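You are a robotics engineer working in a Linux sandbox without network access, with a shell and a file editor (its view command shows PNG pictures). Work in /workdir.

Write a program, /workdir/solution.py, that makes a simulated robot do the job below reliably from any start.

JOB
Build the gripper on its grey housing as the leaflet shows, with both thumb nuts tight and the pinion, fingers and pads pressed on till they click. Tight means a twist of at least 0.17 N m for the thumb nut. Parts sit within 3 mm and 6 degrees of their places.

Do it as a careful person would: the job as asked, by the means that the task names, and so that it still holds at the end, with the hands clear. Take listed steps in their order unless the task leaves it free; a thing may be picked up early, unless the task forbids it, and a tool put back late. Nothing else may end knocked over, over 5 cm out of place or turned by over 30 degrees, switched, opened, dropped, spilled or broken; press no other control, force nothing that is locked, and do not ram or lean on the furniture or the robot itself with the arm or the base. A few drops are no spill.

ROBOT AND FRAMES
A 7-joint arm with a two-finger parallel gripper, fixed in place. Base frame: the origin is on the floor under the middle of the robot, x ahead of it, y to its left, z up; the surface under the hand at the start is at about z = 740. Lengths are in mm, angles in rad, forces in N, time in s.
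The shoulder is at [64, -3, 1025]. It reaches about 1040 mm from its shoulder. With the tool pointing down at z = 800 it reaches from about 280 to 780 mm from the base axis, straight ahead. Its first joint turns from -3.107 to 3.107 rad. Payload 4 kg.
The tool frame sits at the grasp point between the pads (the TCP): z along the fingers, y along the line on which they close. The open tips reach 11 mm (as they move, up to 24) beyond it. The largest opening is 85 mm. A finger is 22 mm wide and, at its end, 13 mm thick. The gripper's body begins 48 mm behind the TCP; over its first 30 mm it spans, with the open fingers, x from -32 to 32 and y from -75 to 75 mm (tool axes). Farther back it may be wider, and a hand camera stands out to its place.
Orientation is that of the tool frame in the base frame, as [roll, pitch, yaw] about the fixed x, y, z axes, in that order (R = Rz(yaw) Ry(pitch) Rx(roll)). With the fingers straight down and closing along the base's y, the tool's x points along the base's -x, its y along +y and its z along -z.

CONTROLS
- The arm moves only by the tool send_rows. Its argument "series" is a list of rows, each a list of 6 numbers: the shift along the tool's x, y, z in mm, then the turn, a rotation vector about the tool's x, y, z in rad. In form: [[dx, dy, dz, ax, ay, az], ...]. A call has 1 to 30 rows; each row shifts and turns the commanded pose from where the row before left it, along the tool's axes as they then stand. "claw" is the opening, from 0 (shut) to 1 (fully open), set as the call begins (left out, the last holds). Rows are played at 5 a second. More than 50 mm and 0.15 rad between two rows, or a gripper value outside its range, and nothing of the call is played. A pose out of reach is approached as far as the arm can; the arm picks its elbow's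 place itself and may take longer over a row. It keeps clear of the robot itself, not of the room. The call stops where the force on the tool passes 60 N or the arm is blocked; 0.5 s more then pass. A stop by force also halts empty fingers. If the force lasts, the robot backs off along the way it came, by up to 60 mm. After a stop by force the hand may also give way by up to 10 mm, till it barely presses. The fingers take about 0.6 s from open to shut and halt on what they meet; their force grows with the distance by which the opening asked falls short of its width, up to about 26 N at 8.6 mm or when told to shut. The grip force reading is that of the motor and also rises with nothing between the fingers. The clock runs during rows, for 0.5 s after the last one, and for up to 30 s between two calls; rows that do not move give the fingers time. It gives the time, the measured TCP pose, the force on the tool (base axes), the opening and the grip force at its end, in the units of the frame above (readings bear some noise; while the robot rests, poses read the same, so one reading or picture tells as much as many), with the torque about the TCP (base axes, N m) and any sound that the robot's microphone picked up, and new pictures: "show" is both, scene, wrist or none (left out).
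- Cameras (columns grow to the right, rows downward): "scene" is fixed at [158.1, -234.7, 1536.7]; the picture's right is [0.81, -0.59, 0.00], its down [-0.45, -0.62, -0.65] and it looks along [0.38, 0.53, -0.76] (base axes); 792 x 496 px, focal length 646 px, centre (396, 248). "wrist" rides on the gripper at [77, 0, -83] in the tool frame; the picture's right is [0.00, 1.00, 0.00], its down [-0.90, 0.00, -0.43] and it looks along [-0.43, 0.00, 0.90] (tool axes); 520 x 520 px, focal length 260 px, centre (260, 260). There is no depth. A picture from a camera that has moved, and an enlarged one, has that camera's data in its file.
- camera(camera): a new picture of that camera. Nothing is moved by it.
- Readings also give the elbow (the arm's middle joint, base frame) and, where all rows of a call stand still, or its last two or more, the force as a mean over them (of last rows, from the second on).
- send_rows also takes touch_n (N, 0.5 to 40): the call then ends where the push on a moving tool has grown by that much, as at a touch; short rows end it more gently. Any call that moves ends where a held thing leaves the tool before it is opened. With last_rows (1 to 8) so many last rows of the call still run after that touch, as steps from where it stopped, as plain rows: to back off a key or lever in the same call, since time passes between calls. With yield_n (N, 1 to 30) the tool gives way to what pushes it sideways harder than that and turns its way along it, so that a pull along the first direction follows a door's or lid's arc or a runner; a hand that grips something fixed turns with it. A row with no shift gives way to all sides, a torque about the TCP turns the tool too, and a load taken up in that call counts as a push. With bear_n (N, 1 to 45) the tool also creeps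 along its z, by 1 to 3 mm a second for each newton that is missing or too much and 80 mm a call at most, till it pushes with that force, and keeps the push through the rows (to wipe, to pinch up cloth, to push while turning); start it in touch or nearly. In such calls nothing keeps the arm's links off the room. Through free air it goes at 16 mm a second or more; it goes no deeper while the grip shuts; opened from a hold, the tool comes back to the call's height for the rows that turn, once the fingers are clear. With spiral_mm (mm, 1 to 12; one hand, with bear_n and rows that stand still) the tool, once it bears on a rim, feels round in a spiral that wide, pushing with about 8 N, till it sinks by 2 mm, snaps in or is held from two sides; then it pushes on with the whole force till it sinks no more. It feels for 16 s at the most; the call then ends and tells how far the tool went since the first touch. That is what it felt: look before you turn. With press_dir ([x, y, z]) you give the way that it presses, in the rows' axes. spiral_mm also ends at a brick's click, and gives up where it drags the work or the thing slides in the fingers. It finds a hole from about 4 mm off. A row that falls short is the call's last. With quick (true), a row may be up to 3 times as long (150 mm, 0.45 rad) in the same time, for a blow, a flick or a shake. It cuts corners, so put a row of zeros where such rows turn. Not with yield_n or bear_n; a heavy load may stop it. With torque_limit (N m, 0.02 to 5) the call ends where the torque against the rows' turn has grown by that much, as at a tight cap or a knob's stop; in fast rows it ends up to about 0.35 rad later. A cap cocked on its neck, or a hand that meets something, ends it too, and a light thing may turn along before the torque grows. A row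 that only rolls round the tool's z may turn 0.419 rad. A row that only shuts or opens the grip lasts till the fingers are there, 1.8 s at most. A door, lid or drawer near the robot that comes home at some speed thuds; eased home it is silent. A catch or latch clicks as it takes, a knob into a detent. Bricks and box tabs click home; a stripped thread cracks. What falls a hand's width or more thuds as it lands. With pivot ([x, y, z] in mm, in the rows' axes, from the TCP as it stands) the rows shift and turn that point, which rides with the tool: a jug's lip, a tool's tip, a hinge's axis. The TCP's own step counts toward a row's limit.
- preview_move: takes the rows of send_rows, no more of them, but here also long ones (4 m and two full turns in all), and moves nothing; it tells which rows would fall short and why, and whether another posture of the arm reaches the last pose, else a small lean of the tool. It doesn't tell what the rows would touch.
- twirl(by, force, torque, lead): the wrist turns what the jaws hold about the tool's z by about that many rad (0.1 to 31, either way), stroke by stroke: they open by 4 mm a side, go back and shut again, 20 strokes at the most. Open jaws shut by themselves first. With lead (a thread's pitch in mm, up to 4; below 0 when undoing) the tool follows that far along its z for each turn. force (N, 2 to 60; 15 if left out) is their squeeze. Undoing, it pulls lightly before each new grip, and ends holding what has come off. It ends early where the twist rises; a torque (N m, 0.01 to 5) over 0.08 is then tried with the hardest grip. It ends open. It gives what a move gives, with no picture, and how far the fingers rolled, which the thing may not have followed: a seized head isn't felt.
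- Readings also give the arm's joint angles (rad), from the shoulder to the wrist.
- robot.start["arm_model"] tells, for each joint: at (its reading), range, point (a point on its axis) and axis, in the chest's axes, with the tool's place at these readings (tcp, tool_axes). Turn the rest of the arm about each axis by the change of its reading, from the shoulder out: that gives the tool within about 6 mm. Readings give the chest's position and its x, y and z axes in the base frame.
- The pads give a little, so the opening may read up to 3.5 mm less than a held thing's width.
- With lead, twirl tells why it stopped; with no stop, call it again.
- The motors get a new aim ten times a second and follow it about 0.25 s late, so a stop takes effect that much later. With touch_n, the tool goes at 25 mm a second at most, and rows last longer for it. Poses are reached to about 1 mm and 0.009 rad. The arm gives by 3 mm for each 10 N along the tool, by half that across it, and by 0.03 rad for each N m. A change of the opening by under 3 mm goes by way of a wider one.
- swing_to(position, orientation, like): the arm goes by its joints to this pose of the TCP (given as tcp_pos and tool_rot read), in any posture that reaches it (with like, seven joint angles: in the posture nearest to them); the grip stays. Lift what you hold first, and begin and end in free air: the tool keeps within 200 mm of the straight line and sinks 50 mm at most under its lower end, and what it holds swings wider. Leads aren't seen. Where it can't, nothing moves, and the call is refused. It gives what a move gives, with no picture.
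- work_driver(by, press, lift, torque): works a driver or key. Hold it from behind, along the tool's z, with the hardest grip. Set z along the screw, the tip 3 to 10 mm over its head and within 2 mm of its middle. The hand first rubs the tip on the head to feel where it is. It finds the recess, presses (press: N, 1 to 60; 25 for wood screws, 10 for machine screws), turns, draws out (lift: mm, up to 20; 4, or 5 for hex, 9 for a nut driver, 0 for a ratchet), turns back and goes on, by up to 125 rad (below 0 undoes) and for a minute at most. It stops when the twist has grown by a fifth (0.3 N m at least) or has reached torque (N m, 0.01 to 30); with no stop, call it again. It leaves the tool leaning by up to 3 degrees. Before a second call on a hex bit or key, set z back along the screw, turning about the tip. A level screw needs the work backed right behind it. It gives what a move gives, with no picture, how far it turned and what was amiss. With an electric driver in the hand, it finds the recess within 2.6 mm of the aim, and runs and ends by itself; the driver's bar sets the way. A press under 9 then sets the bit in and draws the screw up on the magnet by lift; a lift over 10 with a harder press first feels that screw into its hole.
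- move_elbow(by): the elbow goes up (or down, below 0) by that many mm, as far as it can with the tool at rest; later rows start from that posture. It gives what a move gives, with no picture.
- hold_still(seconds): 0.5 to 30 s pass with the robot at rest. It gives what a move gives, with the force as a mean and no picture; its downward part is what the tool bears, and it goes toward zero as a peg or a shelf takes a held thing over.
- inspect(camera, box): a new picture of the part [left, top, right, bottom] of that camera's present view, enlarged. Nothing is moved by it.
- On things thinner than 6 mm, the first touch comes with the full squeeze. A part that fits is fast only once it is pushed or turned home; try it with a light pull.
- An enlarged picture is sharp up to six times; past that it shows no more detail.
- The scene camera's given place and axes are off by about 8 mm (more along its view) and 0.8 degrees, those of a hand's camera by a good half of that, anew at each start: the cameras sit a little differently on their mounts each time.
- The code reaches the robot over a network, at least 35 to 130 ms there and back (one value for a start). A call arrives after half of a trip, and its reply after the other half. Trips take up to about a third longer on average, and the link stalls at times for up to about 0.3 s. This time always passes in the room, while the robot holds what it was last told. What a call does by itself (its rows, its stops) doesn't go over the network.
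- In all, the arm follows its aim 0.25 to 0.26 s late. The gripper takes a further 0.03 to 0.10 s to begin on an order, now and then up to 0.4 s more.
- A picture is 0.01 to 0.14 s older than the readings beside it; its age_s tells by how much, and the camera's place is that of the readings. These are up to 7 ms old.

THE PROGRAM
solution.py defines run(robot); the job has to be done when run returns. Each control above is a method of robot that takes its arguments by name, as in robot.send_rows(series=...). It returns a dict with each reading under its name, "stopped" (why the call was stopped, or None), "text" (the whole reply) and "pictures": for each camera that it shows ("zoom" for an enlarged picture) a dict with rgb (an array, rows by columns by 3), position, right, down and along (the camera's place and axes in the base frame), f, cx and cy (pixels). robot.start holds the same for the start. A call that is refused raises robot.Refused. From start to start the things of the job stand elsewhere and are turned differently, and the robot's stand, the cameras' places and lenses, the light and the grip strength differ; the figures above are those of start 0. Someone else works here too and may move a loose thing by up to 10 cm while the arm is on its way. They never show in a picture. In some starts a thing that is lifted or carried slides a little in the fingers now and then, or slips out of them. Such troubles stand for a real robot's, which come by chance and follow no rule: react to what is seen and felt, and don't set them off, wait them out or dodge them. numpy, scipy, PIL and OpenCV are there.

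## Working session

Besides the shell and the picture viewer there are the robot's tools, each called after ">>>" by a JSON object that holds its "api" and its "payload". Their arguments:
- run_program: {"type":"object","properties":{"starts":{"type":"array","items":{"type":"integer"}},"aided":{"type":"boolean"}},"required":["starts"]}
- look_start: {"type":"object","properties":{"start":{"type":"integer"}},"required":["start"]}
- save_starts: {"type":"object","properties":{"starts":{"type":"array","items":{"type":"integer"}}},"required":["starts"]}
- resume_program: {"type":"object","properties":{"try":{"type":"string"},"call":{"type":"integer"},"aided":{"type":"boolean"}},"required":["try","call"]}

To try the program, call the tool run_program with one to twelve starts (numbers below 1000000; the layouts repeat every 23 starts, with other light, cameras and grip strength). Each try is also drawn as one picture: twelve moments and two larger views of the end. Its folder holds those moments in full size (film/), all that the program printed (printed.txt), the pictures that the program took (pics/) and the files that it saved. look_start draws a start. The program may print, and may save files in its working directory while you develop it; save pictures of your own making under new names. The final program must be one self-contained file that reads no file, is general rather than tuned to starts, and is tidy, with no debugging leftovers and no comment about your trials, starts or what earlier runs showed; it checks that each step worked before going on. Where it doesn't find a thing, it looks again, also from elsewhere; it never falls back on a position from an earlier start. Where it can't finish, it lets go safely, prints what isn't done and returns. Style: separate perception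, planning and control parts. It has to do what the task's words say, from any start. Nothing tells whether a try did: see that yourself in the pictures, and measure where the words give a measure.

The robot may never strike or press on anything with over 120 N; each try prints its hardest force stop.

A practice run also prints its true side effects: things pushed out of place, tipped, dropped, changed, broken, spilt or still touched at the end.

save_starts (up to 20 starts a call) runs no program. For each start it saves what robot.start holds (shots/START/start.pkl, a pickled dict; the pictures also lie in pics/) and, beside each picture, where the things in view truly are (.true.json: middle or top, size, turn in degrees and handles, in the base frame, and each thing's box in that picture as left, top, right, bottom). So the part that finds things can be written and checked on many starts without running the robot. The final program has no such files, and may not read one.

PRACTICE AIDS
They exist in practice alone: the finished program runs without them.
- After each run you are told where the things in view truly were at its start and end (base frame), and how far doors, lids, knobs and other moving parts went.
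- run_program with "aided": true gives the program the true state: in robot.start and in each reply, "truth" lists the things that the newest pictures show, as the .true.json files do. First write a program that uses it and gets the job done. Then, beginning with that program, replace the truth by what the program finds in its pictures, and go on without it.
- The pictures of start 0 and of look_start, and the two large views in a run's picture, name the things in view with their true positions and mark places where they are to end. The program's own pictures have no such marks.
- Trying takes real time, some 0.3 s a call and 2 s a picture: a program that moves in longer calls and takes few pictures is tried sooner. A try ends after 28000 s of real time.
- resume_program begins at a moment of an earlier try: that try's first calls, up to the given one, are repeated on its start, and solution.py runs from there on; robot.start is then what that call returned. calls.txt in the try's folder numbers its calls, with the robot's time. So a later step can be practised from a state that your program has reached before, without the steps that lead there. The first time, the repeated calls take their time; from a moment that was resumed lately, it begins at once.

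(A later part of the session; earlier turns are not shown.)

```bash
cd /workdir; for r in 019_start2 019_start3; do echo $r; grep -E "^==|Trouble|onseat|insert|shifting|heard: pop|hold_|twirl|torque_limit|spiral|housing" runs/$r/printed.txt | cut -c1-150 | sed -E 's/ d0[0-9]+_.*//; s/j3=.*j7=[-0-9.]+//'; done
```

```text
019_start2
  housing 3.3s ([521.72, 119.91, 741.22], [-0.0, 0.0, -1.57]) ([4.77, 4.42, -4.81], [0.003, -0.001, 0.002]) [0.69, 0.66, 0.74, 0.66, 0.76, 0.75, 0.71]
== servo (call 42, t=71, cpu 13)
  insert True ([-0.32, 0.46, 1.1], [0.003, -0.003, -0.0]) []
== servo (call 60, t=98, cpu 14)
  onseat servo 0.87/0.91/0.74 views=2 off [-0.06, 0.87, 0.7] [0.2, -0.1, 0.2]
== pinion (call 65, t=111, cpu 14)
  insert True ([0.41, 0.33, 1.91], [0.0, -0.002, -0.001]) ['snap']
== pinion (call 83, t=139, cpu 15)
  onseat pinion 0.92/0.92/0.99 views=2 off [-0.11, -0.03, 0.33] [0.1, -0.1, -1.1]
== blue rack (call 88, t=155, cpu 15)
  insert True ([-0.25, -0.05, 0.32], [0.0, -0.0, 0.001]) []
== blue rack (call 106, t=186, cpu 16)
  onseat blue rack 0.88/0.92/0.77 views=2 off [0.53, 0.32, 0.97] [0.0, 0.0, -0.0]
== red rack (call 111, t=201, cpu 16)
  onseat pinion 0.92/0.91/0.96 views=2 off [0.05, 0.14, 0.73] [0.1, -0.1, -1.9]
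  insert True ([1.02, -0.21, 0.43], [-0.004, 0.0, -0.003]) []
== red rack (call 133, t=242, cpu 18)
  onseat red rack 0.87/0.93/0.77 views=2 off [0.15, 0.14, 0.8] [-0.2, -0.0, -0.3]
== cover (call 138, t=257, cpu 18)
  insert True ([1.25, -0.13, -0.19], [-0.0, -0.001, -0.004]) []
== cover (call 157, t=295, cpu 19)
  onseat cover 0.89/0.90/0.91 views=2 off [0.76, 0.47, 0.48] [0.1, -0.2, -0.2]
== thumb nut at the blue end (call 162, t=307, cpu 19)
  insert True ([-0.57, -0.06, 5.52], [-0.002, 0.006, -2.999]) []
== thumb nut at the blue end (call 184, t=356, cpu 21)
    #191 twirl by=31 force=15 torque=0.25 lead=1 t=433 p=[522.5, 40.0, 853.3] F=[0.05, -0.26, -0.05] M=0.0 o=36.9  fingers rolled: 17.
    #192 twirl by=31 force=15 torque=0.25 lead=1 t=504 p=[522.3, 40.2, 852.0] F=[-0.18, -0.05, -0.1] M=-0.02 o=36.9  fingers rolled: 1
    #193 twirl by=31 force=15 torque=0.25 lead=1 t=530 p=[522.1, 40.2, 851.7] F=[0.18, -0.05, -0.29] M=-0.05 o=36.1  fingers rolled: 2
    #196 send_29 torque_limit=0.32 t=536 p=[522.0, 40.0, 851.3] F=[0.5, -0.5, -0.6] M=-0.01 o=23.9  stopped in row 12: the torque grew
    #197 hold_ seconds=0.5 t=537 p=[522.0, 40.0, 851.3] F=[0.32, 0.12, 0.56] M=0.06 o=23.9 
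    #201 send_29 torque_limit=0.32 t=544 p=[521.6, 40.1, 851.7] F=[1.4, 0.0, -0.1] M=0.01 o=23.7  stopped in row 11: the torque grew b
    #202 hold_ seconds=0.5 t=545 p=[521.7, 40.2, 851.7] F=[0.43, 0.4, 0.61] M=0.11 o=23.7 
    #206 send_29 torque_limit=0.32 t=552 p=[521.5, 40.0, 851.6] F=[0.9, 0.7, 0.3] M=0.03 o=24.1  stopped in row 11: the torque grew by
    #207 hold_ seconds=0.5 t=553 p=[521.5, 40.0, 851.6] F=[0.07, -0.25, -0.04] M=0.15 o=24.1 
    #211 send_29 torque_limit=0.32 t=560 p=[521.9, 39.7, 851.2] F=[0.2, 1.1, 0.6] M=-0.01 o=23.9  stopped in row 11: the torque grew b
    #212 hold_ seconds=0.5 t=561 p=[521.9, 39.7, 851.2] F=[-0.34, 0.3, 0.26] M=0.14 o=23.9 
  onseat thumb nut at the blue end 0.89/0.89/1.00 views=2 off [-0.06, 0.15, 1.19] [0.0, -0.1, 0.0]
Trouble: the thumb nut at the blue end did not get tight.
== thumb nut at the blue end (call 220, t=579, cpu 21)
    #226 twirl by=31 force=15 torque=0.25 lead=1 t=604 p=[521.7, 38.7, 852.2] F=[0.02, -0.02, -0.11] M=0.02 o=37.2  fingers rolled: 0.1
    #229 send_29 torque_limit=0.32 t=606 p=[521.7, 38.9, 852.3] F=[0.6, -0.1, 0.0] M=0.09 o=24.1  stopped in row 3: the torque grew by 
    #230 hold_ seconds=0.5 t=607 p=[521.7, 38.9, 852.3] F=[0.03, 0.11, 0.01] M=-0.01 o=24.1 
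    #234 send_29 torque_limit=0.32 t=611 p=[521.7, 39.1, 852.5] F=[0.2, 0.2, 0.2] M=-0.01 o=24.0  stopped in row 2: the torque grew by 
    #235 hold_ seconds=0.5 t=612 p=[521.7, 39.1, 852.5] F=[-0.01, 0.18, 0.52] M=0.07 o=24.0 
    #239 send_29 torque_limit=0.32 t=616 p=[521.5, 38.8, 852.6] F=[0.2, 0.0, -0.6] M=-0.02 o=23.9  stopped in row 3: the torque grew by
    #240 hold_ seconds=0.5 t=617 p=[521.5, 38.9, 852.6] F=[-0.53, -0.79, 0.52] M=0.02 o=23.9 
    #244 send_29 torque_limit=0.32 t=620 p=[521.7, 39.3, 852.6] F=[-0.2, -0.2, -0.3] M=0.03 o=24.0  stopped in row 2: the torque grew b
    #245 hold_ seconds=0.5 t=622 p=[521.7, 39.3, 852.6] F=[0.22, -0.08, 0.42] M=0.24 o=24.0 
  onseat thumb nut at the blue end 0.90/0.89/1.00 views=2 off [-0.12, 0.29, 1.41] [0.0, -0.1, 0.0]
== thumb nut at the red end (call 252, t=636, cpu 21)
  insert True ([0.56, -0.31, 5.18], [0.005, -0.003, -2.997]) []
== thumb nut at the red end (call 273, t=674, cpu 22)
    #280 twirl by=31 force=15 torque=0.25 lead=1 t=750 p=[522.1, 200.1, 851.5] F=[-0.1, -0.26, 0.04] M=-0.01 o=37.3  fingers rolled: 1
    #281 twirl by=31 force=15 torque=0.25 lead=1 t=821 p=[521.6, 200.4, 850.1] F=[-0.13, 0.09, -0.01] M=0.01 o=36.0  fingers rolled: 1
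    #282 twirl by=31 force=15 torque=0.25 lead=1 t=848 p=[522.0, 200.2, 849.6] F=[0.05, -0.07, 0.16] M=0.01 o=37.2  fingers rolled: 2.
    #285 send_29 torque_limit=0.32 t=854 p=[521.8, 200.2, 849.5] F=[-0.2, -0.4, 0.7] M=0.04 o=24.1  stopped in row 10: the torque grew
    #286 hold_ seconds=0.5 t=855 p=[521.8, 200.2, 849.5] F=[0.11, 0.23, 0.67] M=0.02 o=24.1 
    #290 send_29 torque_limit=0.32 t=862 p=[521.8, 200.3, 849.7] F=[-0.9, 0.8, 1.5] M=-0.03 o=23.9  stopped in row 11: the torque grew
    #291 hold_ seconds=0.5 t=863 p=[521.8, 200.3, 849.6] F=[0.14, 0.23, 0.31] M=0.01 o=23.9 
    #295 send_29 torque_limit=0.32 t=870 p=[523.3, 199.2, 849.5] F=[0.5, -0.2, -0.2] M=0.02 o=24.1  stopped in row 11: the torque grew
    #296 hold_ seconds=0.5 t=871 p=[523.3, 199.3, 849.5] F=[-0.3, -0.81, 0.12] M=0.02 o=24.1 
    #300 send_29 torque_limit=0.32 t=878 p=[523.2, 200.2, 850.1] F=[0.9, -1.0, -0.4] M=0.04 o=24.1  stopped in row 10: the torque gre
    #301 hold_ seconds=0.5 t=880 p=[523.2, 200.2, 850.1] F=[0.23, -0.65, 0.41] M=0.09 o=24.1 
  onseat thumb nut at the red end 0.81/0.82/1.00 views=2 off [-0.14, 0.22, 1.04] [0.1, -0.1, 0.0]
Trouble: the thumb nut at the red end did not get tight.
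== thumb nut at the red end (call 309, t=897, cpu 23)
    #315 twirl by=31 force=15 torque=0.25 lead=1 t=914 p=[522.1, 200.4, 851.0] F=[0.12, -0.03, -0.06] M=-0.01 o=37.0  fingers rolled: 0
    #318 send_29 torque_limit=0.32 t=924 p=[522.9, 200.8, 851.0] F=[1.2, -1.4, 3.1] M=0.22 o=24.6 
    #319 hold_ seconds=0.5 t=925 p=[522.9, 200.8, 851.0] F=[1.95, -1.98, 2.56] M=0.08 o=24.6 
    #323 send_29 torque_limit=0.32 t=932 p=[521.8, 199.9, 850.9] F=[0.1, -0.2, 0.3] M=-0.01 o=24.0  stopped in row 16: the torque grew 
    #324 hold_ seconds=0.5 t=934 p=[521.8, 199.9, 850.9] F=[-0.12, -0.24, 0.1] M=-0.02 o=24.0 
    #328 send_29 torque_limit=0.32 t=937 p=[521.9, 199.9, 850.9] F=[-0.7, 1.1, 0.0] M=0.03 o=23.9  stopped in row 2: the torque grew by
    #329 hold_ seconds=0.5 t=938 p=[521.9, 199.9, 850.9] F=[0.02, -0.07, 0.24] M=0.08 o=23.9 
    #333 send_29 torque_limit=0.32 t=942 p=[521.8, 199.9, 851.0] F=[-0.2, -0.7, 0.6] M=-0.01 o=23.8  stopped in row 3: the torque grew
    #334 hold_ seconds=0.5 t=943 p=[521.9, 199.9, 851.0] F=[-0.54, 0.03, 0.21] M=0.06 o=23.8 
  onseat thumb nut at the red end 0.88/0.88/1.00 views=2 off [-0.23, 0.5, 1.27] [0.0, -0.1, 0.0]
Trouble: the thumb nut at the red end did not get tight.
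== thumb nut at the red end (call 342, t=962, cpu 23)
    #348 twirl by=31 force=15 torque=0.25 lead=1 t=979 p=[522.2, 200.4, 852.6] F=[-0.09, -0.01, 0.09] M=-0.02 o=38.1  fingers rolled: 0
    #351 send_29 torque_limit=0.32 t=982 p=[522.2, 200.6, 852.6] F=[0.2, -0.4, 0.2] M=-0.02 o=24.0  stopped in row 2: the torque grew b
    #352 hold_ seconds=0.5 t=983 p=[522.2, 200.6, 852.6] F=[-0.08, 0.12, 0.47] M=0.16 o=24.0 
    #356 send_29 torque_limit=0.32 t=987 p=[522.2, 200.8, 852.6] F=[0.7, 0.0, -0.1] M=-0.01 o=24.0  stopped in row 3: the torque grew b
    #357 hold_ seconds=0.5 t=988 p=[522.2, 200.7, 852.6] F=[0.09, 0.06, 0.38] M=0.0 o=24.0 
    #361 send_29 torque_limit=0.32 t=998 p=[522.6, 200.4, 852.5] F=[1.4, 0.8, -0.5] M=0.26 o=24.7 
    #362 hold_ seconds=0.5 t=999 p=[522.6, 200.4, 852.5] F=[2.49, 0.83, 0.23] M=0.15 o=24.7 
    #366 send_29 torque_limit=0.32 t=1007 p=[522.4, 199.9, 852.6] F=[0.0, 0.2, -0.1] M=0.13 o=24.6  stopped in row 17: the torque grew
    #367 hold_ seconds=0.5 t=1008 p=[522.3, 199.9, 852.6] F=[-0.03, 0.36, 0.36] M=0.02 o=24.6 
  onseat thumb nut at the red end 0.85/0.84/1.00 views=2 off [-0.28, 0.38, 1.41] [0.1, -0.1, 0.0]
Trouble: the thumb nut at the red end did not get tight.
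== thumb nut at the red end (call 375, t=1027, cpu 23)
    #381 twirl by=31 force=15 torque=0.25 lead=1 t=1045 p=[521.9, 200.3, 850.4] F=[-0.24, -0.1, 0.06] M=-0.04 o=37.9  fingers rolled: 0
    #384 send_29 torque_limit=0.32 t=1055 p=[523.1, 200.5, 850.5] F=[-0.1, 0.6, -0.8] M=0.25 o=24.8 
    #385 hold_ seconds=0.5 t=1056 p=[523.1, 200.5, 850.5] F=[0.8, 0.04, -0.01] M=0.18 o=24.8 
    #389 send_29 torque_limit=0.32 t=1065 p=[522.3, 200.2, 850.5] F=[0.4, -1.8, 0.5] M=0.02 o=23.9  stopped in row 17: the torque grew
    #390 hold_ seconds=0.5 t=1066 p=[522.3, 200.2, 850.5] F=[0.15, -0.61, 0.71] M=0.01 o=23.9 
    #394 send_29 torque_limit=0.32 t=1074 p=[522.3, 200.3, 851.1] F=[0.7, 0.5, -0.3] M=-0.02 o=23.9  stopped in row 11: the torque grew
    #395 hold_ seconds=0.5 t=1074 p=[522.2, 200.2, 851.1] F=[0.63, -0.59, 0.24] M=0.09 o=23.9 
    #399 send_29 torque_limit=0.32 t=1078 p=[522.3, 200.2, 851.2] F=[-0.6, -0.1, 0.0] M=-0.03 o=24.0  stopped in row 3: the torque grew
    #400 hold_ seconds=0.5 t=1079 p=[522.3, 200.3, 851.2] F=[0.21, 0.07, 0.13] M=0.24 o=24.0 
  onseat thumb nut at the red end 0.85/0.84/1.00 views=2 off [-0.21, 0.29, 1.69] [0.0, -0.1, 0.0]
== blue finger (call 407, t=1096, cpu 24)
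  onseat blue rack 0.82/0.92/0.16 views=2 off [0.3, 0.43, 0.44] [0.1, -0.0, -0.2]
  insert True ([0.57, -0.14, 0.44], [0.0, -0.003, 0.002]) ['snap']
== blue finger (call 431, t=1137, cpu 24)
  onseat blue finger 0.78/0.82/0.83 views=2 off [0.1, 0.86, 0.99] [-0.2, 0.0, 0.5]
== red finger (call 436, t=1152, cpu 25)
  onseat red rack 0.93/0.95/0.15 views=2 off [0.53, 0.22, 0.69] [-0.1, -0.0, -0.2]
  insert True ([-0.12, -0.13, 0.53], [-0.001, -0.001, -0.0]) ['snap']
== red finger (call 460, t=1194, cpu 26)
  onseat red finger 0.81/0.94/0.83 views=2 off [-0.14, 0.74, 0.71] [-0.0, -0.1, -0.1]
== sensor pad (call 465, t=1210, cpu 26)
  onseat blue finger 0.78/0.90/0.83 views=2 off [0.03, 0.73, 1.01] [-0.1, -0.0, 0.4]
  insert True ([-0.28, 0.69, 0.39], [-0.0, -0.001, 0.004]) ['snap']
== sensor pad (call 487, t=1255, cpu 27)
  onseat sensor pad 0.96/0.96/1.00 views=2 off [0.27, 0.5, 0.52] [0.0, 0.0, 0.1]
== rubber pad (call 492, t=1271, cpu 27)
  onseat red finger 0.80/0.90/0.84 views=2 off [0.06, 0.63, 0.8] [-0.1, -0.1, -0.2]
  insert True ([0.71, 0.06, 0.46], [0.002, 0.004, -0.003]) ['snap']
== rubber pad (call 514, t=1312, cpu 28)
  onseat rubber pad 0.80/0.71/1.00 views=2 off [-0.25, 0.52, 1.91] [-0.1, -0.3, -0.1]
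Trouble: the rubber pad does not sit right.
== rubber pad (call 520, t=1328, cpu 29)
  onseat red finger 0.86/0.99/0.46 views=2 off [-0.23, 0.78, 1.63] [-0.1, -0.1, -0.3]
    #534 send_2  t=1353 p=[521.2, 157.4, 949.2] F=[0.6, -0.1, 0.5] M=0.04 o=16.1  heard: pop
  insert True ([-0.18, -0.16, 0.44], [-0.004, 0.001, -0.001]) ['snap']
== rubber pad (call 542, t=1362, cpu 29)
  onseat rubber pad 0.87/0.84/1.00 views=2 off [-0.18, -0.2, 1.41] [0.2, -0.1, 0.2]
019_start3
  housing 3.3s ([521.74, 270.2, 740.35], [-0.0, 0.0, -1.572]) ([-5.67, -2.55, -7.3], [-0.0, -0.003, -0.0]) [0.66, 0.5, 0.69, 0.62, 0.63, 0.65, 0.58]
== servo (call 54, t=77, cpu 16)
  insert True ([0.29, -0.1, -0.22], [-0.0, 0.002, -0.001]) []
== servo (call 72, t=105, cpu 17)
  onseat servo 0.90/0.94/0.76 views=2 off [-0.1, -0.04, -0.39] [-0.0, 0.1, -0.2]
== pinion (call 77, t=118, cpu 17)
  insert True ([0.24, 0.38, 0.15], [-0.001, 0.002, -0.0]) ['snap']
== pinion (call 95, t=147, cpu 18)
  onseat pinion 0.91/0.91/1.00 views=2 off [-0.35, -0.37, -0.28] [-0.0, -0.1, -0.0]
== blue rack (call 100, t=163, cpu 19)
  insert True ([-0.03, -0.91, 1.54], [-0.002, -0.005, -0.003]) []
== blue rack (call 119, t=198, cpu 19)
  onseat blue rack 0.79/0.76/0.82 views=2 off [-0.14, 0.07, 0.7] [0.1, 0.2, 0.1]
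== red rack (call 124, t=212, cpu 20)
  onseat pinion 0.90/0.90/0.95 views=2 off [-0.27, -0.25, 0.04] [0.0, -0.1, -0.2]
  insert True ([-0.17, -0.42, -0.0], [-0.001, -0.002, 0.003]) []
== red rack (call 146, t=256, cpu 21)
  onseat red rack 0.81/0.87/0.80 views=2 off [-0.56, -0.08, 0.32] [-0.1, -0.3, 0.0]
== cover (call 151, t=269, cpu 22)
  insert True ([0.16, 0.19, 0.36], [0.001, 0.004, 0.005]) []
== cover (call 169, t=302, cpu 23)
  onseat cover 0.91/0.95/0.81 views=2 off [0.2, -0.09, 0.06] [0.2, -0.0, 0.3]
== thumb nut at the blue end (call 174, t=315, cpu 23)
  insert True ([-0.02, -0.26, 5.64], [0.005, 0.011, -2.999]) []
== thumb nut at the blue end (call 195, t=351, cpu 24)
    #202 twirl by=31 force=15 torque=0.25 lead=1 t=428 p=[522.3, 189.9, 852.6] F=[0.11, -0.1, 0.02] M=0.0 o=38.2  fingers rolled: 17.4
    #203 twirl by=31 force=15 torque=0.25 lead=1 t=498 p=[521.4, 190.3, 850.3] F=[0.04, 0.02, -0.13] M=0.03 o=38.2  fingers rolled: 15
    #204 twirl by=31 force=15 torque=0.25 lead=1 t=525 p=[521.8, 190.7, 850.4] F=[0.14, 0.04, -0.18] M=0.01 o=38.2  fingers rolled: 2.
    #207 send_29 torque_limit=0.32 t=535 p=[521.9, 190.0, 850.8] F=[1.6, 1.2, 0.4] M=0.08 o=23.9 
    #208 hold_ seconds=0.5 t=536 p=[521.9, 189.9, 850.8] F=[2.39, 1.75, 0.03] M=0.03 o=23.9 
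    #212 send_29 torque_limit=0.32 t=544 p=[521.6, 190.8, 850.2] F=[0.7, 0.9, -0.7] M=-0.01 o=23.9  stopped in row 13: the torque grew
    #213 hold_ seconds=0.5 t=545 p=[521.6, 190.8, 850.2] F=[0.16, 0.33, 0.85] M=0.1 o=23.9 
    #217 send_29 torque_limit=0.32 t=552 p=[520.8, 190.4, 850.9] F=[-0.3, -0.3, 0.9] M=0.01 o=24.0  stopped in row 11: the torque grew
    #218 hold_ seconds=0.5 t=554 p=[520.8, 190.4, 850.9] F=[-0.29, 0.17, 0.27] M=0.09 o=24.0 
    #222 send_29 torque_limit=0.32 t=565 p=[521.4, 189.9, 851.1] F=[-1.5, 2.3, 0.8] M=0.03 o=24.2 
    #223 hold_ seconds=0.5 t=566 p=[521.4, 189.9, 851.1] F=[-1.5, 2.3, 0.05] M=0.05 o=24.2 
  onseat thumb nut at the blue end 0.86/0.89/1.00 views=2 off [0.07, 0.25, 0.92] [0.0, -0.0, 0.0]
Trouble: the thumb nut at the blue end did not get tight.
== thumb nut at the blue end (call 231, t=582, cpu 24)
    #237 twirl by=31 force=15 torque=0.25 lead=1 t=627 p=[522.1, 189.9, 851.3] F=[-0.3, -0.04, 0.0] M=-0.01 o=38.6  fingers rolled: 5.
    #240 send_29 torque_limit=0.32 t=633 p=[522.6, 190.0, 851.4] F=[1.0, -1.2, 0.4] M=-0.01 o=23.9  stopped in row 10: the torque grew
    #241 hold_ seconds=0.5 t=634 p=[522.6, 190.0, 851.5] F=[-0.01, -0.08, 0.27] M=0.17 o=23.9 
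    #245 send_29 torque_limit=0.32 t=646 p=[522.3, 190.3, 851.3] F=[1.9, -1.3, -1.0] M=0.15 o=24.1 
    #246 hold_ seconds=0.5 t=647 p=[522.2, 190.4, 851.3] F=[1.88, -2.07, -0.31] M=0.05 o=24.1 
    #250 send_29 torque_limit=0.32 t=655 p=[523.1, 191.3, 852.0] F=[0.4, -0.3, 0.2] M=0.07 o=24.2  stopped in row 13: the torque grew b
    #251 hold_ seconds=0.5 t=656 p=[523.1, 191.3, 852.0] F=[0.47, -0.93, 0.04] M=0.17 o=24.2 
    #255 send_29 torque_limit=0.32 t=666 p=[523.9, 190.0, 852.1] F=[0.6, -0.8, 0.5] M=0.13 o=24.8 
    #256 hold_ seconds=0.5 t=667 p=[523.9, 190.0, 852.1] F=[0.47, -0.97, 0.41] M=0.04 o=24.8 
  onseat thumb nut at the blue end 0.84/0.85/1.00 views=2 off [0.09, 0.28, 1.05] [0.0, -0.0, 0.0]
Trouble: the thumb nut at the blue end did not get tight.
== thumb nut at the blue end (call 264, t=685, cpu 25)
    #270 twirl by=31 force=15 torque=0.25 lead=1 t=703 p=[522.2, 190.6, 849.9] F=[-0.04, -0.04, 0.06] M=-0.02 o=38.3  fingers rolled: 0
    #273 send_29 torque_limit=0.32 t=706 p=[522.2, 190.7, 849.9] F=[-0.6, -0.6, -0.3] M=0.03 o=24.5  stopped in row 3: the torque grew 
    #274 hold_ seconds=0.5 t=707 p=[522.2, 190.7, 849.9] F=[0.02, -0.41, 0.17] M=0.19 o=24.5 
    #278 send_29 torque_limit=0.32 t=716 p=[522.4, 190.4, 849.9] F=[-0.3, -0.2, 0.3] M=0.09 o=23.8  stopped in row 22: the torque grew 
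    #279 hold_ seconds=0.5 t=717 p=[522.4, 190.4, 849.9] F=[0.06, -0.13, 0.12] M=0.06 o=23.8 
    #283 send_29 torque_limit=0.32 t=721 p=[522.5, 190.5, 850.0] F=[-0.1, -0.3, 0.6] M=0.1 o=23.7  stopped in row 2: the torque grew by
    #284 hold_ seconds=0.5 t=722 p=[522.5, 190.5, 850.0] F=[-0.13, -0.14, 0.51] M=0.18 o=23.7 
    #288 send_29 torque_limit=0.32 t=733 p=[522.3, 190.2, 850.0] F=[0.3, -1.5, -0.2] M=0.18 o=24.9 
    #289 hold_ seconds=0.5 t=734 p=[522.3, 190.2, 849.9] F=[0.15, -0.47, 0.25] M=0.04 o=24.9 
  onseat thumb nut at the blue end 0.90/0.92/1.00 views=2 off [0.17, 0.51, 0.7] [-0.0, -0.1, 0.0]
Trouble: the thumb nut at the blue end did not get tight.
== thumb nut at the blue end (call 297, t=752, cpu 25)
    #303 twirl by=31 force=15 torque=0.25 lead=1 t=771 p=[522.0, 190.4, 850.5] F=[0.02, 0.22, 0.24] M=0.07 o=38.1  fingers rolled: 0.36
    #306 send_29 torque_limit=0.32 t=780 p=[522.0, 190.4, 850.5] F=[0.4, -0.9, 0.0] M=0.17 o=24.6 
    #307 hold_ seconds=0.5 t=781 p=[522.0, 190.3, 850.5] F=[0.7, -0.83, 0.25] M=0.21 o=24.6 
  onseat thumb nut at the blue end 0.88/0.88/1.00 views=2 off [-0.03, 0.3, 0.71] [-0.0, -0.0, 0.0]
== thumb nut at the red end (call 314, t=798, cpu 25)
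  insert True ([-0.43, -0.42, 5.97], [-0.002, -0.003, -2.998]) []
== thumb nut at the red end (call 336, t=835, cpu 26)
    #343 twirl by=31 force=15 torque=0.25 lead=1 t=912 p=[522.0, 349.7, 853.2] F=[-0.01, -0.07, 0.01] M=0.02 o=38.0  fingers rolled: 1
    #344 twirl by=31 force=15 torque=0.25 lead=1 t=983 p=[522.6, 350.6, 850.9] F=[-0.11, -0.05, 0.08] M=0.01 o=38.0  fingers rolled: 1
    #345 twirl by=31 force=15 torque=0.25 lead=1 t=1010 p=[521.7, 349.8, 851.9] F=[0.01, -0.01, -0.03] M=-0.01 o=38.0  fingers rolled:
    #348 send_29 torque_limit=0.32 t=1016 p=[521.4, 350.1, 851.8] F=[-0.6, -1.1, -0.2] M=0.02 o=24.0  stopped in row 12: the torque gr
    #349 hold_ seconds=0.5 t=1017 p=[521.4, 350.1, 851.8] F=[0.2, 0.22, 0.1] M=0.07 o=24.0 
    #353 send_29 torque_limit=0.32 t=1025 p=[522.5, 349.7, 851.6] F=[0.4, -0.5, 1.1] M=0.02 o=23.8  stopped in row 11: the torque grew
    #354 hold_ seconds=0.5 t=1026 p=[522.5, 349.7, 851.6] F=[0.39, 0.17, 0.54] M=0.13 o=23.8 
    #358 send_29 torque_limit=0.32 t=1033 p=[522.9, 350.1, 851.2] F=[0.0, -0.5, -0.1] M=0.06 o=24.0  stopped in row 11: the torque gr
    #359 hold_ seconds=0.5 t=1034 p=[522.9, 350.1, 851.2] F=[0.15, -0.71, 0.47] M=-0.04 o=24.0 
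    #363 send_29 torque_limit=0.32 t=1041 p=[523.1, 351.4, 850.6] F=[0.4, -0.8, -0.4] M=-0.03 o=24.2  stopped in row 11: the torque gr
    #364 hold_ seconds=0.5 t=1042 p=[523.1, 351.4, 850.6] F=[0.13, -0.47, -0.01] M=0.09 o=24.2 
  onseat thumb nut at the red end 0.80/0.88/1.00 views=2 off [0.05, 0.22, 0.68] [0.0, -0.0, 0.0]
Trouble: the thumb nut at the red end did not get tight.
== thumb nut at the red end (call 372, t=1060, cpu 26)
    #378 twirl by=31 force=15 torque=0.25 lead=1 t=1086 p=[522.1, 350.3, 848.9] F=[0.17, -0.13, -0.09] M=0.02 o=38.1  fingers rolled: 0
    #381 send_29 torque_limit=0.32 t=1095 p=[522.5, 350.2, 848.8] F=[0.9, -0.1, 0.1] M=0.14 o=24.5 
    #382 hold_ seconds=0.5 t=1096 p=[522.4, 350.1, 848.8] F=[0.47, 0.08, -0.01] M=0.2 o=24.5 
    #386 send_29 torque_limit=0.32 t=1104 p=[521.6, 349.9, 848.6] F=[-0.2, -0.1, 1.8] M=-0.01 o=24.1  stopped in row 16: the torque gr
    #387 hold_ seconds=0.5 t=1105 p=[521.6, 349.9, 848.5] F=[0.55, -0.45, 0.5] M=0.13 o=24.1 
    #391 send_29 torque_limit=0.32 t=1112 p=[521.9, 350.0, 849.0] F=[-0.2, 0.4, 0.1] M=-0.06 o=23.8  stopped in row 11: the torque grew
    #392 hold_ seconds=0.5 t=1113 p=[521.9, 350.0, 849.0] F=[-0.25, 0.2, 0.11] M=-0.06 o=23.8 
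    #396 send_29 torque_limit=0.32 t=1116 p=[521.9, 350.0, 849.0] F=[0.3, -0.2, 1.1] M=0.04 o=24.3  stopped in row 3: the torque grew b
    #397 hold_ seconds=0.5 t=1118 p=[521.9, 350.0, 849.0] F=[-0.01, 0.25, 0.11] M=0.16 o=24.3 
  onseat thumb nut at the red end 0.89/0.89/1.00 views=2 off [-0.02, 0.26, 1.06] [0.0, -0.1, 0.0]
Trouble: the thumb nut at the red end did not get tight.
== thumb nut at the red end (call 405, t=1135, cpu 27)
    #411 twirl by=31 force=15 torque=0.25 lead=1 t=1161 p=[521.9, 350.5, 850.3] F=[0.02, 0.34, -0.06] M=-0.03 o=37.9  fingers rolled: 0
    #414 send_29 torque_limit=0.32 t=1164 p=[521.8, 350.6, 850.3] F=[-1.1, -1.1, -0.4] M=0.07 o=23.8  stopped in row 3: the torque grew
    #415 hold_ seconds=0.5 t=1165 p=[521.8, 350.6, 850.3] F=[-0.16, 0.39, 0.21] M=0.13 o=23.8 
    #419 send_29 torque_limit=0.32 t=1175 p=[522.3, 350.4, 850.2] F=[1.9, -1.5, 0.2] M=0.2 o=25.0 
    #420 hold_ seconds=0.5 t=1176 p=[522.3, 350.4, 850.2] F=[0.72, -1.05, 0.37] M=0.07 o=25.0 
    #424 send_29 torque_limit=0.32 t=1184 p=[522.1, 350.0, 850.5] F=[-0.1, -1.6, 0.4] M=0.01 o=23.9  stopped in row 16: the torque gre
    #425 hold_ seconds=0.5 t=1185 p=[522.2, 350.0, 850.5] F=[0.13, -0.56, 0.34] M=0.01 o=23.9 
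    #429 send_29 torque_limit=0.32 t=1192 p=[522.0, 349.9, 850.3] F=[-0.9, -0.6, -0.2] M=0.01 o=24.1  stopped in row 11: the torque gre
    #430 hold_ seconds=0.5 t=1193 p=[522.0, 349.9, 850.3] F=[0.01, 0.21, 0.29] M=0.16 o=24.1 
  onseat thumb nut at the red end 0.85/0.90/1.00 views=2 off [0.26, 0.3, 1.04] [0.0, -0.0, 0.0]
Trouble: the thumb nut at the red end did not get tight.
== thumb nut at the red end (call 438, t=1211, cpu 27)
    #444 twirl by=31 force=15 torque=0.25 lead=1 t=1237 p=[522.1, 349.9, 849.7] F=[-0.03, -0.08, -0.05] M=0.01 o=37.8  fingers rolled: 
    #447 send_29 torque_limit=0.32 t=1246 p=[522.2, 350.1, 849.7] F=[0.3, -0.3, 0.2] M=0.21 o=24.8 
    #448 hold_ seconds=0.5 t=1247 p=[522.2, 350.1, 849.7] F=[0.46, 0.04, 0.09] M=0.06 o=24.8 
    #452 send_29 torque_limit=0.32 t=1254 p=[523.0, 350.2, 849.6] F=[-0.1, -0.4, 0.1] M=-0.01 o=24.2  stopped in row 16: the torque gr
    #453 hold_ seconds=0.5 t=1256 p=[523.0, 350.2, 849.6] F=[0.1, -0.2, 0.33] M=0.11 o=24.2 
    #457 send_29 torque_limit=0.32 t=1263 p=[523.0, 351.1, 849.6] F=[-0.2, -0.2, -0.2] M=0.01 o=24.1  stopped in row 11: the torque gre
    #458 hold_ seconds=0.5 t=1264 p=[523.0, 351.1, 849.6] F=[-0.2, 0.19, 0.18] M=0.11 o=24.1 
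    #462 send_29 torque_limit=0.32 t=1273 p=[523.4, 350.5, 849.4] F=[0.6, -0.7, 1.6] M=-0.04 o=23.8  stopped in row 23: the torque gre
    #463 hold_ seconds=0.5 t=1274 p=[523.4, 350.5, 849.4] F=[0.56, -0.82, 0.23] M=0.01 o=23.8 
  onseat thumb nut at the red end 0.83/0.88/1.00 views=2 off [0.05, 0.19, 0.74] [0.0, -0.0, 0.0]
Trouble: the thumb nut at the red end did not get tight.
== thumb nut at the red end (call 471, t=1292, cpu 27)
    #477 twirl by=31 force=15 torque=0.25 lead=1 t=1310 p=[522.0, 349.7, 849.9] F=[0.06, -0.06, -0.12] M=-0.03 o=38.1  fingers rolled: 
    #480 send_29 torque_limit=0.32 t=1320 p=[522.0, 350.1, 849.9] F=[-0.4, -0.1, 0.5] M=0.17 o=25.1 
    #481 hold_ seconds=0.5 t=1321 p=[522.0, 350.1, 849.9] F=[0.2, -0.04, 0.02] M=0.1 o=25.1 
    #485 send_29 torque_limit=0.32 t=1331 p=[522.4, 350.0, 849.9] F=[-0.7, 3.1, 2.5] M=-0.03 o=25.1 
    #486 hold_ seconds=0.5 t=1332 p=[522.4, 350.0, 849.9] F=[-1.39, 3.94, 1.33] M=-0.06 o=25.1 
    #490 send_29 torque_limit=0.32 t=1343 p=[522.4, 349.8, 850.4] F=[0.5, 3.1, 1.7] M=0.1 o=25.0 
    #491 hold_ seconds=0.5 t=1344 p=[522.4, 349.8, 850.4] F=[-0.21, 3.8, 1.76] M=-0.01 o=25.0 
    #495 send_29 torque_limit=0.32 t=1356 p=[522.1, 350.1, 849.5] F=[-0.5, 2.5, 0.1] M=0.1 o=24.9 
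    #496 hold_ seconds=0.5 t=1357 p=[522.1, 350.1, 849.5] F=[-0.7, 3.47, 0.22] M=0.07 o=24.9 
  onseat thumb nut at the red end 0.85/0.86/1.00 views=2 off [0.12, 0.26, 0.97] [0.0, -0.1, 0.0]
Trouble: the thumb nut at the red end did not get tight.
== thumb nut at the red end (call 504, t=1375, cpu 28)
    #510 twirl by=31 force=15 torque=0.25 lead=1 t=1396 p=[521.9, 350.2, 849.3] F=[-0.35, -0.07, 0.04] M=0.0 o=37.2  fingers rolled: 0
    #513 send_29 torque_limit=0.32 t=1406 p=[521.8, 349.5, 849.3] F=[-1.8, 0.2, 0.1] M=0.22 o=24.7 
    #514 hold_ seconds=0.5 t=1407 p=[521.8, 349.5, 849.3] F=[-2.47, 0.74, 0.38] M=0.13 o=24.7 
    #518 send_29 torque_limit=0.32 t=1414 p=[521.8, 350.0, 849.5] F=[0.7, 0.2, -0.6] M=0.08 o=24.0  stopped in row 16: the torque grew 
    #519 hold_ seconds=0.5 t=1415 p=[521.8, 350.0, 849.5] F=[0.12, -0.13, 0.29] M=0.0 o=24.0 
    #523 send_29 torque_limit=0.32 t=1425 p=[522.2, 350.0, 849.4] F=[0.2, -0.2, 0.7] M=0.21 o=24.8 
    #524 hold_ seconds=0.5 t=1426 p=[522.2, 350.0, 849.4] F=[0.21, -0.32, 0.6] M=0.06 o=24.8 
    #528 send_29 torque_limit=0.32 t=1432 p=[522.3, 350.3, 849.9] F=[2.1, -0.1, 0.3] M=0.03 o=24.1  stopped in row 4: the torque grew b
    #529 hold_ seconds=0.5 t=1434 p=[522.3, 350.3, 849.8] F=[0.37, 0.21, 0.72] M=0.25 o=24.1 
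  onseat thumb nut at the red end 0.83/0.85/1.00 views=2 off [0.07, 0.06, 0.83] [0.0, -0.0, 0.0]
== blue finger (call 536, t=1451, cpu 28)
  onseat blue rack 0.84/0.92/0.16 views=2 off [-0.08, -0.27, -0.02] [0.1, 0.1, 0.8]
  insert True ([0.25, 0.13, 0.94], [0.002, -0.0, 0.003]) ['snap']
== blue finger (call 558, t=1488, cpu 29)
  onseat blue finger 0.76/0.87/0.82 views=2 off [0.01, 0.08, 0.75] [-0.1, -0.0, -0.3]
== red finger (call 563, t=1503, cpu 29)
  onseat red rack 0.86/0.80/0.17 views=2 off [0.71, 0.84, 0.6] [-0.1, -0.2, 0.8]
  shifting 0.0s (6, 20, 0.91, 'tilt', 24, 24, ([353.15, 392.63, 740.35], [0.0, 0.0, 1.963]))
== red finger (call 586, t=1546, cpu 31)
  insert True ([-0.24, -0.01, 0.6], [0.002, 0.002, -0.001]) ['snap']
== red finger (call 609, t=1584, cpu 32)
  onseat red finger 0.80/0.88/0.83 views=2 off [0.63, 0.62, 0.78] [-0.1, 0.0, -0.5]
== sensor pad (call 614, t=1598, cpu 33)
  onseat blue finger 0.65/0.71/0.83 views=2 off [0.01, 0.12, 0.48] [-0.1, 0.1, 0.3]
  insert True ([0.14, -0.14, 0.4], [-0.0, 0.0, 0.003]) ['snap']
== sensor pad (call 636, t=1643, cpu 34)
  onseat sensor pad 0.87/0.89/1.00 views=2 off [-0.22, 0.07, 0.4] [-0.0, -0.0, -0.2]
== rubber pad (call 641, t=1657, cpu 34)
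  onseat red finger 0.80/0.86/0.83 views=2 off [0.64, 0.42, 0.65] [-0.1, 0.0, -0.6]
  insert True ([0.24, -0.2, 0.75], [0.002, -0.002, 0.004]) ['snap']
== rubber pad (call 663, t=1704, cpu 35)
  onseat rubber pad 0.88/0.89/0.99 views=2 off [0.92, 0.39, 1.01] [0.1, -0.2, -0.7]
```

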